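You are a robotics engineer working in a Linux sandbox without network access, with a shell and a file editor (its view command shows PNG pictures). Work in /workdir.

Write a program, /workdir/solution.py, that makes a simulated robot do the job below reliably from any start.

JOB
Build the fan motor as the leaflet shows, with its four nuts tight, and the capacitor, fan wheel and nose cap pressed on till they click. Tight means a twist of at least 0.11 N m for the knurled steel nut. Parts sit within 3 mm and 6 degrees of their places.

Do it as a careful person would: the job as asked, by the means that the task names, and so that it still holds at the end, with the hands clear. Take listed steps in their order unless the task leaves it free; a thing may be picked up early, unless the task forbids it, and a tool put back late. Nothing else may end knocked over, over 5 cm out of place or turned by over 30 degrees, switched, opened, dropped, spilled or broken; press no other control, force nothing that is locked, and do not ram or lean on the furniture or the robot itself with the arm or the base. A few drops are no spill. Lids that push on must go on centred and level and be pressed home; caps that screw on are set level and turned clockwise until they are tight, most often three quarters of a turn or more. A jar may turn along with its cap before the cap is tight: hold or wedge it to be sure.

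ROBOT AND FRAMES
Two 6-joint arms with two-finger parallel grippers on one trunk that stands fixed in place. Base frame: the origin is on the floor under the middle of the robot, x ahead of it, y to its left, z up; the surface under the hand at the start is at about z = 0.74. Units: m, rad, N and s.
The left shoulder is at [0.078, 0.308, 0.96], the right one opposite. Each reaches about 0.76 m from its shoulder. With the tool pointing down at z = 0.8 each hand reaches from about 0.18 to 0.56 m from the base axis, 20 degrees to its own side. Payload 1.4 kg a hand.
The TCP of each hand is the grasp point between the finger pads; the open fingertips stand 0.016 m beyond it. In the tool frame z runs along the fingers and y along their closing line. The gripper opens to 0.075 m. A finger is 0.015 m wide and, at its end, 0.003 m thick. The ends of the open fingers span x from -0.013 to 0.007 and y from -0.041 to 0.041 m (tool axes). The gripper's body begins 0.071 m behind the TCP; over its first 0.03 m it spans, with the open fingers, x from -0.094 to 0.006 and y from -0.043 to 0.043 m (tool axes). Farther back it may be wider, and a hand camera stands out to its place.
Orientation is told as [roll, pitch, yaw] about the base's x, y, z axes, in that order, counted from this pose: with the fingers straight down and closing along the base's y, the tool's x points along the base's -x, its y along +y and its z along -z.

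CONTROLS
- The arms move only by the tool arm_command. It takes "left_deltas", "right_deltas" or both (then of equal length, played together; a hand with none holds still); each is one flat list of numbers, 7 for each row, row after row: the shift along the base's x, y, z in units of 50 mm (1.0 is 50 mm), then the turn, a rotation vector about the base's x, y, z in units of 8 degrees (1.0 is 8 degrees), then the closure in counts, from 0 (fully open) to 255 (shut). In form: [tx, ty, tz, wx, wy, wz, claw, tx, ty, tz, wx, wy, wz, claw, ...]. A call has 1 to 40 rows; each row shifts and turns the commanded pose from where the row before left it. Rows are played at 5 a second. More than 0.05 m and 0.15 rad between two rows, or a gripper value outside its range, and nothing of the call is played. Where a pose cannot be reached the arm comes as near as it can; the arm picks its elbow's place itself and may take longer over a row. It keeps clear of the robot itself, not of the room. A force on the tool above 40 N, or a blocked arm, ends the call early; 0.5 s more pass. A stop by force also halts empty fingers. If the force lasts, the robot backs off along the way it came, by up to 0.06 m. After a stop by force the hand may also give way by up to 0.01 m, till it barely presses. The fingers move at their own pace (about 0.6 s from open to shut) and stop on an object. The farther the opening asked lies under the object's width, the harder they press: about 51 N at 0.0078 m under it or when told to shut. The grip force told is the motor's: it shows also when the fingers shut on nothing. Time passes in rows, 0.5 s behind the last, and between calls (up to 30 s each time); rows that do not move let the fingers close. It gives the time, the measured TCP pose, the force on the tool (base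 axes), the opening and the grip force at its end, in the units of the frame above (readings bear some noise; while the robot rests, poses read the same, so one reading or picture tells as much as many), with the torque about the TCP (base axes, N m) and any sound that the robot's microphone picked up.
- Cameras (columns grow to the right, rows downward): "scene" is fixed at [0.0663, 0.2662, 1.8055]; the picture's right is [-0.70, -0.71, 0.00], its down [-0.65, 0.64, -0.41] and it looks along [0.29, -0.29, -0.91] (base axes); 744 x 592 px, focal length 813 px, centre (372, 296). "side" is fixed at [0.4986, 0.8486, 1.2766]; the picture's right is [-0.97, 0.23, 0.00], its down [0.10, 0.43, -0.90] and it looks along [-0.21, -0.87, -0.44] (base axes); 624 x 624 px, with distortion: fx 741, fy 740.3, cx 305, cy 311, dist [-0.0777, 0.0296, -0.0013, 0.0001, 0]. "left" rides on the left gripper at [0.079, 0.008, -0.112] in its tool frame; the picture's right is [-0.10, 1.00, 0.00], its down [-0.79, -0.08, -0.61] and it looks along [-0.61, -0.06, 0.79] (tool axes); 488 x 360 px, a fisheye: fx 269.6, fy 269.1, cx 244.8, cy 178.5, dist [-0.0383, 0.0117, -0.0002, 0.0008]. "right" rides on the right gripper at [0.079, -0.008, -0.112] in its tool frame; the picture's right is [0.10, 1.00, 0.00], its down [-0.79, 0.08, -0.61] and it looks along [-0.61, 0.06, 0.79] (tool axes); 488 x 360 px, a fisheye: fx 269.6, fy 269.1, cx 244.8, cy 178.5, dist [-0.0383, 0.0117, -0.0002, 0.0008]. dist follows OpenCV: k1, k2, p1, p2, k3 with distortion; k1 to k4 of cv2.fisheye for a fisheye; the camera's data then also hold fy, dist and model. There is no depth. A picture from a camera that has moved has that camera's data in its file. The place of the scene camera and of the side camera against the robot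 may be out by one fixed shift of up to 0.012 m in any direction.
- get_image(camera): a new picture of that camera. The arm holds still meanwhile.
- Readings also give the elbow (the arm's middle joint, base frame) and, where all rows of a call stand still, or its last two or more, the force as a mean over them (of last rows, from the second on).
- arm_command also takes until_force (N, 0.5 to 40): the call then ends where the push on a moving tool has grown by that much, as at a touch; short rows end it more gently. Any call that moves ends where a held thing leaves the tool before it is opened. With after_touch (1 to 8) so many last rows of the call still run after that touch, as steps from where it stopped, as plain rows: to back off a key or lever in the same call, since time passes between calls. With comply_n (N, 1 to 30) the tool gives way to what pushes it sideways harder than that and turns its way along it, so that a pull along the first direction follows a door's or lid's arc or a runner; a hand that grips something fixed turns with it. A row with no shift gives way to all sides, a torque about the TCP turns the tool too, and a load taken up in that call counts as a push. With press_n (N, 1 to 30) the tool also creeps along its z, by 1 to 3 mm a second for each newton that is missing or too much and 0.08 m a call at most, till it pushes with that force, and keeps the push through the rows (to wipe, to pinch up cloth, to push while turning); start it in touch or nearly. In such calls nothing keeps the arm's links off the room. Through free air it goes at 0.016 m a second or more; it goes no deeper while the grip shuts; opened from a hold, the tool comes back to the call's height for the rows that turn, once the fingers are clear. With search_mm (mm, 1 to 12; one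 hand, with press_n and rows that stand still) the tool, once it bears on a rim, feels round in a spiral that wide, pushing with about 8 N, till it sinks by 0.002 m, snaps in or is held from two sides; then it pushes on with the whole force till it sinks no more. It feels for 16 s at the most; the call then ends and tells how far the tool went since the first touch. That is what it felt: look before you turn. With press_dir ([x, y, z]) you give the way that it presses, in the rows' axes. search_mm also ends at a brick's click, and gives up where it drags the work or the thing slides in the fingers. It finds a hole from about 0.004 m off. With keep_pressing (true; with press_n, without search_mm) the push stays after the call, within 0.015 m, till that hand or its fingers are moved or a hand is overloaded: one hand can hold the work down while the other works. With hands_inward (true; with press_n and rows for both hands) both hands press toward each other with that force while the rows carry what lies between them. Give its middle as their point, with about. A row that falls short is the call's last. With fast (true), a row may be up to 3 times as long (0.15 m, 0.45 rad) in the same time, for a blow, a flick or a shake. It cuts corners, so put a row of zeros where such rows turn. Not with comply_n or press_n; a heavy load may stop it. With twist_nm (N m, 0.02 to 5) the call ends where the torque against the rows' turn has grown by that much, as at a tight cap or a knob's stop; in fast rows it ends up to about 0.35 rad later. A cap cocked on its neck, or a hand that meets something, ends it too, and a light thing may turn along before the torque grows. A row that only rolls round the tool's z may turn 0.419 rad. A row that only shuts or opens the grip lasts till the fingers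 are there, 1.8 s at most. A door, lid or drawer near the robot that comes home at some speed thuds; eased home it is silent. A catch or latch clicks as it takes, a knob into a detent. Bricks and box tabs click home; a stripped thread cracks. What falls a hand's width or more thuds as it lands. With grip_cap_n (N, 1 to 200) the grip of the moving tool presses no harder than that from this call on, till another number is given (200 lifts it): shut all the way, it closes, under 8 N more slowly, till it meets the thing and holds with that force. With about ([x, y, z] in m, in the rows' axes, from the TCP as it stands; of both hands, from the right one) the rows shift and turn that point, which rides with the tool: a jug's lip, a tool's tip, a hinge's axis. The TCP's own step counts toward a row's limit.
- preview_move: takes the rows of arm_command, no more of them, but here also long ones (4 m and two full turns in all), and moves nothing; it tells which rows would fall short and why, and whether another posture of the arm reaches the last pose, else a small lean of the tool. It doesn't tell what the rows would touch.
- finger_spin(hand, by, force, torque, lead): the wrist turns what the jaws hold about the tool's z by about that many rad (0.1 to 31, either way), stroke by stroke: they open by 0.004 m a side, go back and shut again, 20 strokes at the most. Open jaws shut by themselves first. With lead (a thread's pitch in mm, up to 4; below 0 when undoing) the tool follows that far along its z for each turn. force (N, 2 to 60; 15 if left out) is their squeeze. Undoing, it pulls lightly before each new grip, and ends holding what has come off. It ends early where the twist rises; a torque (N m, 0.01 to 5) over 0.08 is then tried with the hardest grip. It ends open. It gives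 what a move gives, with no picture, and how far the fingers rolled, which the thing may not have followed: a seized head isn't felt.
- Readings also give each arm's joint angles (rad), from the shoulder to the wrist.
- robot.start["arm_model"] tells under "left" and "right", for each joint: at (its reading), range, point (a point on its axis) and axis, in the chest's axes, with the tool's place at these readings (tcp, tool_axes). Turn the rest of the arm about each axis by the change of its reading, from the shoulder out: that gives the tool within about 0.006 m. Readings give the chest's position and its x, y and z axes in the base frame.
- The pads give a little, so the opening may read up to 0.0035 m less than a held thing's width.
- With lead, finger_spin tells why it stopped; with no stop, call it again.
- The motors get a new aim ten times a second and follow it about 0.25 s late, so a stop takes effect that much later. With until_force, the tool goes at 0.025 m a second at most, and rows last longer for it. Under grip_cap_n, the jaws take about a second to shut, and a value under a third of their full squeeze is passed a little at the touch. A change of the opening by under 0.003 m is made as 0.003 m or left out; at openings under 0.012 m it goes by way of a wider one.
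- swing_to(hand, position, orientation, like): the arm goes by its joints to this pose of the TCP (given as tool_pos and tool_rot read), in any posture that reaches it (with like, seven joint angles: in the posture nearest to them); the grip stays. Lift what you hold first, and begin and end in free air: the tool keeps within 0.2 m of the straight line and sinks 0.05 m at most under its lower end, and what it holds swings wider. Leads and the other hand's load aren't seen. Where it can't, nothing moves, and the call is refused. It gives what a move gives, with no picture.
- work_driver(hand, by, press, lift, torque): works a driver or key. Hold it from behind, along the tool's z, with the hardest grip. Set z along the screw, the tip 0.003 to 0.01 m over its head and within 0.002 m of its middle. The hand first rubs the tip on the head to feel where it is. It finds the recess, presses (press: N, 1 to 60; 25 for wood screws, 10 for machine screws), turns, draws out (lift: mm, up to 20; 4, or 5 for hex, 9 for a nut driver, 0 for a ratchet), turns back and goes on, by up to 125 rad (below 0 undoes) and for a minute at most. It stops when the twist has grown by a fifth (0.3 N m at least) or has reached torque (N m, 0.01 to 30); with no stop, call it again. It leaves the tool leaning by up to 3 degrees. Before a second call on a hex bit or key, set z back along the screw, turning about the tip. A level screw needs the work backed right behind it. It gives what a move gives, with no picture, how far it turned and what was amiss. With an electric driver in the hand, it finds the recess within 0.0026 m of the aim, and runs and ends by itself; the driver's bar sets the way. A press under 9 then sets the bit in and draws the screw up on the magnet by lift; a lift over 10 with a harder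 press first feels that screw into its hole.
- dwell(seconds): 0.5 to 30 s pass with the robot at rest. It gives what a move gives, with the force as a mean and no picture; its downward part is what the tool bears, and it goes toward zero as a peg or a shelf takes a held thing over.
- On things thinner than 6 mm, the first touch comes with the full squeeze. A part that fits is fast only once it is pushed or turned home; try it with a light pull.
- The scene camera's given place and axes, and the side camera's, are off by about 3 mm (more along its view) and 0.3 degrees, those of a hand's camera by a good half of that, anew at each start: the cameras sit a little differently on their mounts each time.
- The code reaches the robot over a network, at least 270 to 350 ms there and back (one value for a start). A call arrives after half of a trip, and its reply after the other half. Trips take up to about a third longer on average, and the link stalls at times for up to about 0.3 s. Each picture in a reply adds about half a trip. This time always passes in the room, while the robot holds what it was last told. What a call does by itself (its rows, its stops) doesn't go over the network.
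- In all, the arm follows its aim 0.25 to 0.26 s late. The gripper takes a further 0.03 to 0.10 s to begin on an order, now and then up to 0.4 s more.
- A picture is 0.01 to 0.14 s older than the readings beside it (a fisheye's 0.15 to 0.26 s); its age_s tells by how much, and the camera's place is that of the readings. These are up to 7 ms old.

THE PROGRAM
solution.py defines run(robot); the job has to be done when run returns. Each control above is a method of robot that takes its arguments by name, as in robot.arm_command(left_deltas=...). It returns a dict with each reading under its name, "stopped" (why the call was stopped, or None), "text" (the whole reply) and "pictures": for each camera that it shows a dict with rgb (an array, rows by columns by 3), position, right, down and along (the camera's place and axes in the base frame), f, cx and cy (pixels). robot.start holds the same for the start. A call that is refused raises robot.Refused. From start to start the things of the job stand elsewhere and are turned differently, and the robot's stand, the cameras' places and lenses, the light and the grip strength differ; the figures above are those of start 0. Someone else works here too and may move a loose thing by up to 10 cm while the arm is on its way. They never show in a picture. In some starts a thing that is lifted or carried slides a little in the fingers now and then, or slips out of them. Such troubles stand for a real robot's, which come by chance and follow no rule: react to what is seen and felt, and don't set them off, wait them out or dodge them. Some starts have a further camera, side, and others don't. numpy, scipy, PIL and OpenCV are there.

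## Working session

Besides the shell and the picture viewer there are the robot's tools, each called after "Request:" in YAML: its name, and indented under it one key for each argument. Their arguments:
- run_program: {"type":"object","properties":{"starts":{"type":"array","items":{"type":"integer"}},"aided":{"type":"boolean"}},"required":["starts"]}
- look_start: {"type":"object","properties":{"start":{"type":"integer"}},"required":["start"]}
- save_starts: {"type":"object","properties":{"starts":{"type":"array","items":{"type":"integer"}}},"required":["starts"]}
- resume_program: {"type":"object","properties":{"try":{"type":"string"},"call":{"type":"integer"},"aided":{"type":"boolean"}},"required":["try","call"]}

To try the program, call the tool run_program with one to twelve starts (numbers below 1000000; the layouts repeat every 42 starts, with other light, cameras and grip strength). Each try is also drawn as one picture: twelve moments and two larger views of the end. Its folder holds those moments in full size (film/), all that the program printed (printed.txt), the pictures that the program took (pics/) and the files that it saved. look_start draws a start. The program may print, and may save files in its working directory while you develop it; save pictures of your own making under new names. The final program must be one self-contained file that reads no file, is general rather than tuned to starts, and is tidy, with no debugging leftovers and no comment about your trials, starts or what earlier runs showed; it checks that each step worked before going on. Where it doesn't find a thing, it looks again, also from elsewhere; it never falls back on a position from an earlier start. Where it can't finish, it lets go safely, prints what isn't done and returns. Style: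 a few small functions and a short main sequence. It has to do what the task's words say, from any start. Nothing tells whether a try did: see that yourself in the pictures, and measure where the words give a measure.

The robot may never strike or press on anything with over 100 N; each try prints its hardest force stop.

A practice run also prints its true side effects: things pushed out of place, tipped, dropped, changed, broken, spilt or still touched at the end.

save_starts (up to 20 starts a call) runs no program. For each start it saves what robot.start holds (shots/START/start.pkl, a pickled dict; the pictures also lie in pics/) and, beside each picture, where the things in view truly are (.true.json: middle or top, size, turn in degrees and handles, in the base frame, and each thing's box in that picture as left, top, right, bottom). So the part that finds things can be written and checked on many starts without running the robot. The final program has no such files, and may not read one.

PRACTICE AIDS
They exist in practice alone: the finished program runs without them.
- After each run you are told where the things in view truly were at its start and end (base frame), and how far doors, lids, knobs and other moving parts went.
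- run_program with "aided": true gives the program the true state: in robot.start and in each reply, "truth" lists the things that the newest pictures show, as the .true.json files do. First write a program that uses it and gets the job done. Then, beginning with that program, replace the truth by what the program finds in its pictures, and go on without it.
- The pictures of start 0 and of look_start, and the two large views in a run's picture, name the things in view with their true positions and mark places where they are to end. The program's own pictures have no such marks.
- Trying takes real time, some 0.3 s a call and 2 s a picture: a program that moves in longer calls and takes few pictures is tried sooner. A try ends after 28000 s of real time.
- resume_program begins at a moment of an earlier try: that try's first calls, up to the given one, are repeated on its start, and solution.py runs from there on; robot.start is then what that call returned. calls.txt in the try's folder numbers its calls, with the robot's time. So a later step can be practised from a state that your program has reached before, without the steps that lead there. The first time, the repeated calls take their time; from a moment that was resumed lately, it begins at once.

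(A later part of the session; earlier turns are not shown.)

```bash
cd /workdir && ls runs | tail -20 && cat xb.py && cat src/i_work.py
```

```text
035_start156
035_start175
035_start186
035_start204
035_start226
035_start292
035_start337
035_start403
035_start451
035_start630
036_start211
036_start217
036_start225
036_start228
036_start235
036_start240
036_start241
036_start242
036_start246
036_start268
def tighten(cell,nut):
    arm, arc = widest_arc(cell, nut); width=NUT.grips[0][0]
    log('  arc',len(arc),tool_txt(arm,arc[0]),tool_txt(arm,arc[-1]))
    cell.open_clear(arm, width + TO_FREE + MM); cell.travel(arm, raised(arc[0], 0.03)); cell.look(arm); come_to(arm, raised(arc[0], 0.018), MM)
    lift = check_seat(cell, arm, nut); come_to(arm, raised(arc[0], lift), 1.5 * MM); arm.go(opening=0)
    if arm.opening < width - 4.5 * MM:
        nut.seat = None; raise Trouble("a nut came off its stud")
    out=[]
    for k, piece in enumerate(np.array_split(raised(arc[1:], lift - MM), len(arc) // 2)):
        arm.go(*piece); out.append(int(100*arm.feel("moment")[2]))
    log('  MZ',out); arm.part=nut; arm.hold=inv(arm.tool)@raised(cell.motor@nut.seat,lift); log('  late tug',clings(arm)); arm.part=None
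    let_go(arm)
_start=start_nut; FIRST=[1]
def start_nut(cell,arm,seat):
    global NUDGES
    keep=NUDGES
    if FIRST: FIRST.pop(); NUDGES=np.vstack([[(2.6*MM,0),(-2.6*MM,0)][int(abs(cell.arms[0].base[0,3])*1e4)%2],keep])
    try: _start(cell,arm,seat)
    finally: NUDGES=keep
def run(robot):
    LIMIT.update(real=2900,each=5)
    cell=begin(robot); cell.survey()
    cap=[p for p in cell.loose() if p.kind is CAPACITOR]; odd=not cap or cap[0].middle[0]<-.187
    for p in cell.loose():
        if p.kind is NUT and (p.pose[2,2]<.8 or p.middle[0]<-.19): p.quality+=.5
    nose=[p for p in cell.loose() if p.kind is NOSE and p.pose[2,2]<.8]
    go_on(cell,[CAPACITOR]*int(odd)+[CORE,NUT])
    for k in range(7*len(nose)):
        try:
            if cell.find(NOSE).pose[2,2]>.8: break
            advance(cell,NOSE,NOSE.seats[0])
        except Trouble as t: log('TROUBLE',t,'call',cell.robot.n); clear_hands(cell)
        finally: dump('s_nose%d.jpg'%k)
# ---------------------------------------------------------------- taking and setting down

def refit(cell, view, part, doubt):
    """Corrects the pose of a part by a view; gives the fit."""
    fit = Fit([view], [part.body], doubt, part.middle, cell.bodies(but=part))
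    log('  refit',part.kind.name,'q %.2f n %d'%(fit.quality,fit.count),six(fit.step))
    if fit.quality > 0.33:
        part.pose = fit.motion @ part.pose
    log_shot(cell,view,part,'%.2f'%fit.quality)
    return fit


def slack(arm, shift, slide):
    """The doubt about a part that may have shifted between the pads and slid down by so many mm."""
    axes, swing = np.kron(np.eye(2), arm.tool[:3, :3]), 3 * max(shift, slide)
    own = np.diag(np.square([shift * MM, 0.2 * MM, shift * MM, 0.3 * DEG, swing * DEG, 0.3 * DEG]))
    return axes @ own @ axes.T + spread(0, slide, 0, 0.6 * swing)


def centred(kind, hold, move):
    """The pose in the hand into which the shutting fingers force a part."""
    _, height, axis = next(grip for grip in kind.grips if grip[0] == move.width)
    across = unit(hold[1, :3] * (1, 1, 0)) if axis is None else move.hold[1, :3]
    place = carry(hold, Z * height)
    return twist(np.r_[-Y * place[1], np.cross(hold[:3, :3] @ across, Y)], place) @ hold


def holds(arm):
    """Whether the part is still between the fingers."""
    return arm.part and arm.opening > min(width for width, _, _ in arm.part.kind.grips) - 4.5 * MM


def come_to(arm, goal, within):
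    if not arm.settle(goal, within):
        raise Trouble("the arm does not get there")


def confirm(cell, view, part, doubt):
    """Makes sure that a part is where and how it was seen, as far as the view shows it."""
    kind, known, fit = part.kind, cell.bodies(but=part), refit(cell, view, part, doubt)
    if fit.count < 18:
        return
    if part in cell.loose():
        own, other = Part(kind, part.pose, fit), identify([view], kind, part.middle, known) if fit.quality < SURE else None
        log('  other',pose_txt(other) if other and other.fit else '','%.2f'%other.quality if other else '','own %.2f'%own.quality)
        if changed := other and other.quality > max(own.quality + 0.08, LIKELY + 0.05):
            part.pose = other.pose
        askew = abs(unit(view.eye - part.middle) @ part.pose[:3, 2]) < 0.88
        if kind in TWO_ENDED and askew and turn_round([view], part, doubt, known, 0.02) or changed:
            part.home = None
            raise Trouble("the %s lies in another way" % kind.name)
    if fit.quality < 0.3:
        cell.duds.append(part.middle)
        raise Trouble("the %s is not where it was" % kind.name)


def take(cell, part, move):
    """Shuts a hand on a part that rests or that the other hand holds out."""
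    arm, kind, giver = move.arm, part.kind, cell.other(move.arm)
    top = carry(part.pose, kind.corners)[:, 2].max()
    doubt = spread(3, 3, 2, 3) if giver.part else spread(2, 0.2, 1.5 if kind in (CAPACITOR, FAN) else 0.2, 4)
    grasp = part.pose @ inv(move.hold)
    cell.open_clear(arm, move.width + TO_TAKE)
    cell.travel(arm, arm.above(grasp, max(0.03, top + 0.03 - grasp[2, 3])))
    confirm(cell, cell.look(arm), part, doubt)
    come_to(arm, raised(part.pose @ inv(move.hold), 0.012), 1.2 * MM)
    refit(cell, cell.look(arm), part, 0.3 * doubt)
    come_to(arm, part.pose @ inv(move.hold), 1.2 * MM)
    hold = centred(kind, inv(arm.tool) @ part.pose, move)
    with suppress(Trouble):  # the robot may take a part that squashes for one that has left
        arm.go(opening=move.width - 0.5 * MM if kind is FELT else 0)
    log('  gap %.1f force %.1f'%(arm.opening*1000,arm.feel('grip_force')))
    if not -4.5 * MM < arm.opening - move.width < 3 * MM or arm.feel("grip_force") < 1.5:
        cell.duds.append(part.middle)
        raise Trouble("the fingers missed the %s" % kind.name)
    arm.part, arm.hold, arm.clicked = part, hold, False
    if giver.part:
        giver.part = None
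        giver.go(giver.tool @ BACK_OFF, opening=giver.opening + TO_TAKE)
    view, part.pose = cell.look(arm), arm.tool @ hold
    refit(cell, view, part, slack(arm, 0.6, 0.3))
    arm.hold = inv(arm.tool) @ part.pose
    log('  hold off plan',six(gap_between(arm.hold,move.hold)))


def pick(cell, part, move):
    """Takes a part up."""
    arm = move.arm
    take(cell, part, move)
    part.home, low = part.pose, arm.tool
    arm.go(raised(low, 0.014))
    if arm.tool[2, 3] < low[2, 3] + 0.003:
        raise Trouble("the %s does not come up" % part.kind.name)
    arm.go(arm.above(low, 0.035))
    watch(cell, arm)


def hand_over(cell, planner, move):
    """Holds the part out and takes it with the other hand. Gives that hand's move."""
    giver, part = move.arm, move.arm.part
    cell.travel(giver, holding(giver, move.goal))
    watch(cell, giver)
    beside = moved(inv(giver.hold), hand(giver.opening) + [(CAMERA, np.eye(4))])
    move = planner.to_seat(part.pose, arms=[cell.other(giver)], beside=beside)
    log_move(part,move)
    if move.arm is None:
        raise Trouble("the other hand cannot take the %s" % part.kind.name)
    take(cell, part, move)
    part.home = frame(planner.free_spots()[0]) @ frame(turn=rotvec(part.pose))
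    return move


def watch(cell, arm):
    """Looks where the hand and the motor are, and whether the part has slid in the fingers."""
    part, view = arm.part, cell.look(arm)
    if not holds(arm):
        raise Trouble("the %s slipped from the fingers" % part.kind.name)
    if size(arm.tool[:2, 3]) < 0.1:
        cell.find_motor(view)
    part.pose, known, loose = arm.tool @ arm.hold, cell.bodies(but=part), slack(arm, 0.4, 2)
    firm, slid = (Fit([view], [part.body], doubt, part.middle, known, 100) for doubt in (slack(arm, 0.15, 0.15), loose))
    log('  watch firm %.2f n %d'%(firm.quality,firm.count),six(firm.step),'slid %.2f'%slid.quality,six(slid.step))
    fit = slid if slid.quality > max(0.4, 1.3 * firm.quality + 0.05) else firm
    pose = fit.motion @ part.pose
    if fit.quality < 0.42 and fit.count > 15:
        swings = [twist(np.r_[0, 0, 0, angle * arm.tool[:3, 1]], carry(arm.tool, PINCH)) for angle in (0, -0.3, 0.3, -0.6, 0.6)]
        drops = np.arange(0, 0.005 + 0.3 * part.kind.height, 0.004)
        far = match([view], part.kind, [(swing @ raised(part.pose, -drop), loose) for swing in swings for drop in drops], known)
        log('  far %.2f'%far.quality,six(gap_between(far.pose,part.pose)) if far.quality else '')
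        if far.quality > max(0.42, 1.35 * fit.quality):
            fit, pose = far.fit, far.pose
    if fit.quality > 0.33:
        part.pose, arm.hold = pose, inv(arm.tool) @ pose
    log_shot(cell,view,part,'%.2f %.2f'%(firm.quality,slid.quality))


def holding(arm, pose, height=0.0):
    """The tool pose that holds the part so high above a pose."""
    return raised(pose @ inv(arm.hold), height)


def height_over(arm, pose):
    return (arm.tool @ arm.hold - pose)[2, 3]


def let_go(arm):
    """Opens the fingers a little and draws the hand up."""
    if arm.part:
        arm.part.pose = arm.tool @ arm.hold
    arm.rest()
    arm.go(opening=arm.opening + TO_FREE + MM)
    arm.part = None
    arm.go(arm.above(arm.tool, 0.03))


def set_down(cell, arm, pose):
    """Sets the held part down in a free place."""
    cell.travel(arm, arm.above(holding(arm, pose), 0.03))
    watch(cell, arm)
    arm.settle(holding(arm, pose, 0.008), 2 * MM)
    arm.go(holding(arm, pose, -MM), speed=0.02)
    let_go(arm)


# ---------------------------------------------------------------- putting parts in

PITCH = 0.75 * MM
NUDGES = np.array([(0, 0), (-1, 0), (1, 0), (0, 0), (0, 0.8), (0, -0.8), (-2, 0), (2, 0)]) * MM


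def rub(arm, centre, *radii):
    """Circles round a tool pose, so that the part finds its hole."""
    circle = np.arange(9) * np.pi / 4
    arm.go(centre, *[frame((r * np.cos(a), r * np.sin(a), 0)) @ centre for r in radii for a in circle], centre)


def sink(arm, pose, height):
    """Lowers the held part to a height above a pose; tells whether it got there."""
    goal = holding(arm, pose, height)
    arm.go(goal, speed=0.015)
    log('  sink to %.1f'%(height*1000),six(gap_between(arm.tool@arm.hold,pose)),arm.feel('force'))
    for radii in (0.002, 0.003), (0.004, 0.005):
        if height_over(arm, pose) > height + 0.003:
            rub(arm, holding(arm, pose, height_over(arm, pose) - 0.002), *radii)
            arm.go(goal, speed=0.015)
            log('  rubbed     ',six(gap_between(arm.tool@arm.hold,pose)),arm.feel('force'))
    lack = height_over(arm, pose) - height
    arm.learn(raised(goal, lack), 0.3)
    return lack < 0.003


def hover(cell, arm, seat, height, nudge):
    """Holds the part at a height over its seat, nudged along and across the line of sight. Gives the pose aimed at."""
    for _ in range(2):
        watch(cell, arm)
        across = unit(arm.tool[:3, 1] * (1, 1, 0))
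        pose = frame(nudge @ [np.cross(across, Z), across]) @ cell.motor @ seat
        arm.settle(holding(arm, pose, height), 0.8 * MM, 2)
    log('  hover',nudge*1000,six(gap_between(arm.tool@arm.hold,pose)))
    return pose


def press(arm, pose):
    """Pushes the held part down towards a pose; tells whether it clicks."""
    for depth in np.arange(0.002, 0.036, 0.002):
        if arm.clicked or arm.feel("force")[2] > (32 if arm.part.kind is FAN else 22) or height_over(arm, pose) < -0.006:
            break
        arm.go(holding(arm, pose, -depth))
        log('  press %.0f'%(depth*1000),six(gap_between(arm.tool@arm.hold,pose)),arm.feel('force'),arm.clicked)
    return arm.clicked


def lower(cell, arm, seat):
    """Lowers the held part into its seat in short steps. Where it catches, lifts it a little and tries again."""
    kind = arm.part.kind
    level = kind.depth
    for nudge in NUDGES:
        pose, sunk = hover(cell, arm, seat, level + 0.003, nudge), True
        height = min(level, height_over(arm, pose))
        while sunk and height > kind.drop:
            height = max(min(height + 0.001, height_over(arm, pose)) - 0.006, kind.drop)
            sunk = sink(arm, pose, height)
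        if kind.clicks and height_over(arm, pose) < 0.008 and press(arm, pose):
            return
        if sunk and not kind.clicks:
            watch(cell, arm)
            if height_over(arm, pose) < kind.drop + 0.004 and size((arm.part.pose - pose)[:2, 3]) < 0.004:
                return
        astray = size((arm.tool @ arm.hold - pose)[:2, 3]) > 0.004
        level = kind.depth if astray else max(height_over(arm, pose) + 0.5 * MM, 0.006 * kind.clicks)
        arm.go(raised(arm.tool, level + 0.01 - height_over(arm, pose)))
    raise Trouble("the %s does not go in" % kind.name)


def clings(arm):
    """Whether the held nut withstands a light tug upward and away from the motor's middle."""
    before = arm.tool
    arm.go(frame(0.008 * unit((before @ arm.hold)[:3, 3] * (1, 1, 0)) + 0.006 * Z) @ before, speed=0.025)
    way = size((arm.tool - before)[:3, 3])
    log('  tug %.1f'%(way*1000),six(gap_between(arm.tool,before)),arm.feel('force'))
    arm.go(before, speed=0.025)
    return way < 0.003


def start_nut(cell, arm, seat):
    """Sets the held nut on its stud and turns it into the thread."""
    for nudge in 1.5 * NUDGES:
        pose = hover(cell, arm, seat, NUT.depth + 0.002, nudge)
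        down = [holding(arm, pose @ frame(turn=-Z * turn), 0.0025) for turn in (0, 0.4, 0.8)]
        arm.go(down[0], speed=0.015)
        log('  nut down  ',six(gap_between(arm.tool@arm.hold,pose)),arm.feel('force'))
        rub(arm, down[0], 0.002, 0.003)
        log('  nut rubbed',six(gap_between(arm.tool@arm.hold,pose)),arm.feel('force'))
        arm.go(*down[1:])
        log('  nut turned',six(gap_between(arm.tool@arm.hold,pose)),arm.feel('force'))
        if clings(arm):
            return
        arm.go(*raised(np.array(down[1::-1]), 0.003), raised(down[0], 0.014))
    raise Trouble("a nut does not go on its stud")


def check_seat(cell, arm, part):
    """Makes sure that a part is in its seat, or a nut on its stud; gives how far above the seat it is."""
    view, kind = cell.look(arm), part.kind
    cell.find_motor(view)
    part.pose = cell.motor @ part.seat
    lifts = np.arange(0.0025 * (kind is NUT), kind.depth, 0.006)
    fits = [Fit([view], [(kind.solids, raised(part.pose, lift))], spread(0.3, 2, 1, 1), part.middle + Z * lift, cell.bodies(but=part), 100)
            for lift in lifts]
    k = np.argmax([max(1.3 * fits[0].quality, 0.45)] + [fit.quality for fit in fits[1:]])
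    lift = lifts[k] + fits[k].step[2]
    log('  seated q %.2f n %d lift %.1f'%(fits[0].quality,fits[0].count,lift*1000),six(fits[0].step),[round(f.quality,2) for f in fits[1:]])
    log_shot(cell,view,part,'seat %.2f'%fits[k].quality,fits[k].motion@raised(part.pose,lifts[k]))
    if fits[k].quality < 0.1 and fits[k].count > 20:
        part.seat = None
        raise Trouble("the %s is not in its seat" % kind.name)
    if lift > 0.003 and kind is not NUT and not kind.clicks and fits[k].quality > 0.45:
        part.pose, part.seat, part.home = raised(part.pose, lift), None, None
        raise Trouble("the %s is stuck above its seat" % kind.name)
    return lift


def insert(cell, arm, goal):
    """Puts the held part into the motor."""
    part, kind = arm.part, arm.part.kind
    seat = raised(inv(cell.motor) @ goal, -kind.drop)
    cell.travel(arm, holding(arm, cell.motor @ seat, max(kind.depth + 0.012, 0.075 - seat[2, 3])))
    if height_over(arm, seat) > kind.depth + 0.02:
        watch(cell, arm)
        arm.go(holding(arm, cell.motor @ seat, kind.depth + 0.012), speed=0.04)
    (start_nut if kind is NUT else lower)(cell, arm, seat)
    part.seat = seat
    let_go(arm)
    check_seat(cell, arm, part)


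def tighten(cell, nut):
    """Turns a nut down in strokes till it has twice taken well over the torque that counts as tight."""
    arm, arc = widest_arc(cell, nut)
    width, firm = NUT.grips[0][0], 0
    log('  arc',len(arc),tool_txt(arm,arc[0]),tool_txt(arm,arc[-1]))
    cell.open_clear(arm, width + TO_FREE + MM)
    cell.travel(arm, raised(arc[0], 0.03))
    cell.look(arm)
    come_to(arm, raised(arc[0], 0.018), MM)
    for stroke in range(int(9 * ROUND / (len(arc) - 1))):
        if stroke % 3 == 0:
            lift = check_seat(cell, arm, nut)
            come_to(arm, raised(arc[0], lift), 1.5 * MM)
        if stroke == 0:
            arm.go(opening=0)
            if arm.opening < width - 4.5 * MM:
                nut.seat = None
                raise Trouble("a nut came off its stud")
        lift -= PITCH * (len(arc) - 1) / ROUND
        for k, piece in enumerate(np.array_split(raised(arc[1:], max(lift, 0) - 0.7 * MM), len(arc) // 2 if lift < MM else 1)):
            arm.go(*piece, opening=None if k else 0)
            nut.twists.append(arm.feel("moment")[2])
            firm += lift < 1.8 * MM and nut.twists[-1] > min(np.median(nut.twists), 0.08) + 0.17
            log('  stroke',stroke,'lift %.2f'%(lift*1000),'Mz',nut.twists[-1],k,six(gap_between(arm.tool,piece[-1]))[:3],arm.feel('force'),'gap %.1f'%(arm.opening*1000),arm.reply.get('heard',''))
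            if firm == 2:
                return let_go(arm)
        if arm.opening < width - 4.5 * MM:
            raise Trouble("the fingers slipped off a nut")
        arm.go(*raised(arc[-2::-1], max(lift, 0)), opening=width + TO_FREE + MM)
    raise Trouble("a nut does not get tight")


# ---------------------------------------------------------------- the job

def clear_hands(cell):
    """After a mishap: puts what a hand holds back where it came from, and frees the hands."""
    for arm in cell.arms:
        arm.rest()
        if holds(arm) and arm.part.seat is None:
            arm.go(raised(arm.tool, 0.02 + arm.part.kind.depth * (size(arm.tool[:2, 3]) < 0.07)), speed=0.03)
            set_down(cell, arm, arm.part.home)
        elif arm.part or arm.feel("grip_force") > 1.5:
            let_go(arm)


def advance(cell, kind, seat):
    """Moves a part of this kind into its seat, or to a place from which that is easier."""
    part = cell.find(kind)
    planner, part.home = Planner(cell, part, seat), part.pose
    move = planner.next_move()
    log_move(part,move)
    if move.arm is None:
        cell.duds.append(part.middle)
        raise Trouble("no hand can take the %s to its place" % kind.name)
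    cell.failed.append((move.arm, part.pose @ inv(move.hold)))
    pick(cell, part, move)
    cell.failed[-1] = move.arm, move.goal @ inv(move.hold)
    if move.way == "hand":
        move = hand_over(cell, planner, move)
    (insert if move.way == "seat" else set_down)(cell, move.arm, move.goal)
    cell.failed.pop()


def install(cell, kind, seat):
    """Gets a part into its seat, by as many moves and tries as that takes."""
    troubled, cell.failed = False, []
    for _ in range(14):
        try:
            if troubled:
                clear_hands(cell)
            troubled = False
            for part in cell.parts:
                if part.kind is kind and part.seat is not None and size((part.seat - seat)[:3, 3]) < MM:
                    return tighten(cell, part) if kind is NUT else None
            advance(cell, kind, seat)
        except Trouble as trouble:
            print("trying again:", trouble)
            log_trouble(cell,trouble)
            troubled = True
    raise Trouble("the %s could not be put in" % kind.name)


def run(robot):
    cell = Cell(robot)
    steps = [(kind, seat) for kind in STEPS for seat in kind.seats]
    try:
        cell.find_bench()
        while steps:
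            install(cell, *steps[0])
            steps.pop(0)
    except Trouble as trouble:
        print("stopped:", trouble, "- not done:", ", ".join(kind.name for kind, _ in steps))
        with suppress(Trouble):
            clear_hands(cell)
    for arm in cell.arms:
        with suppress(Trouble):
            cell.park(arm)
```

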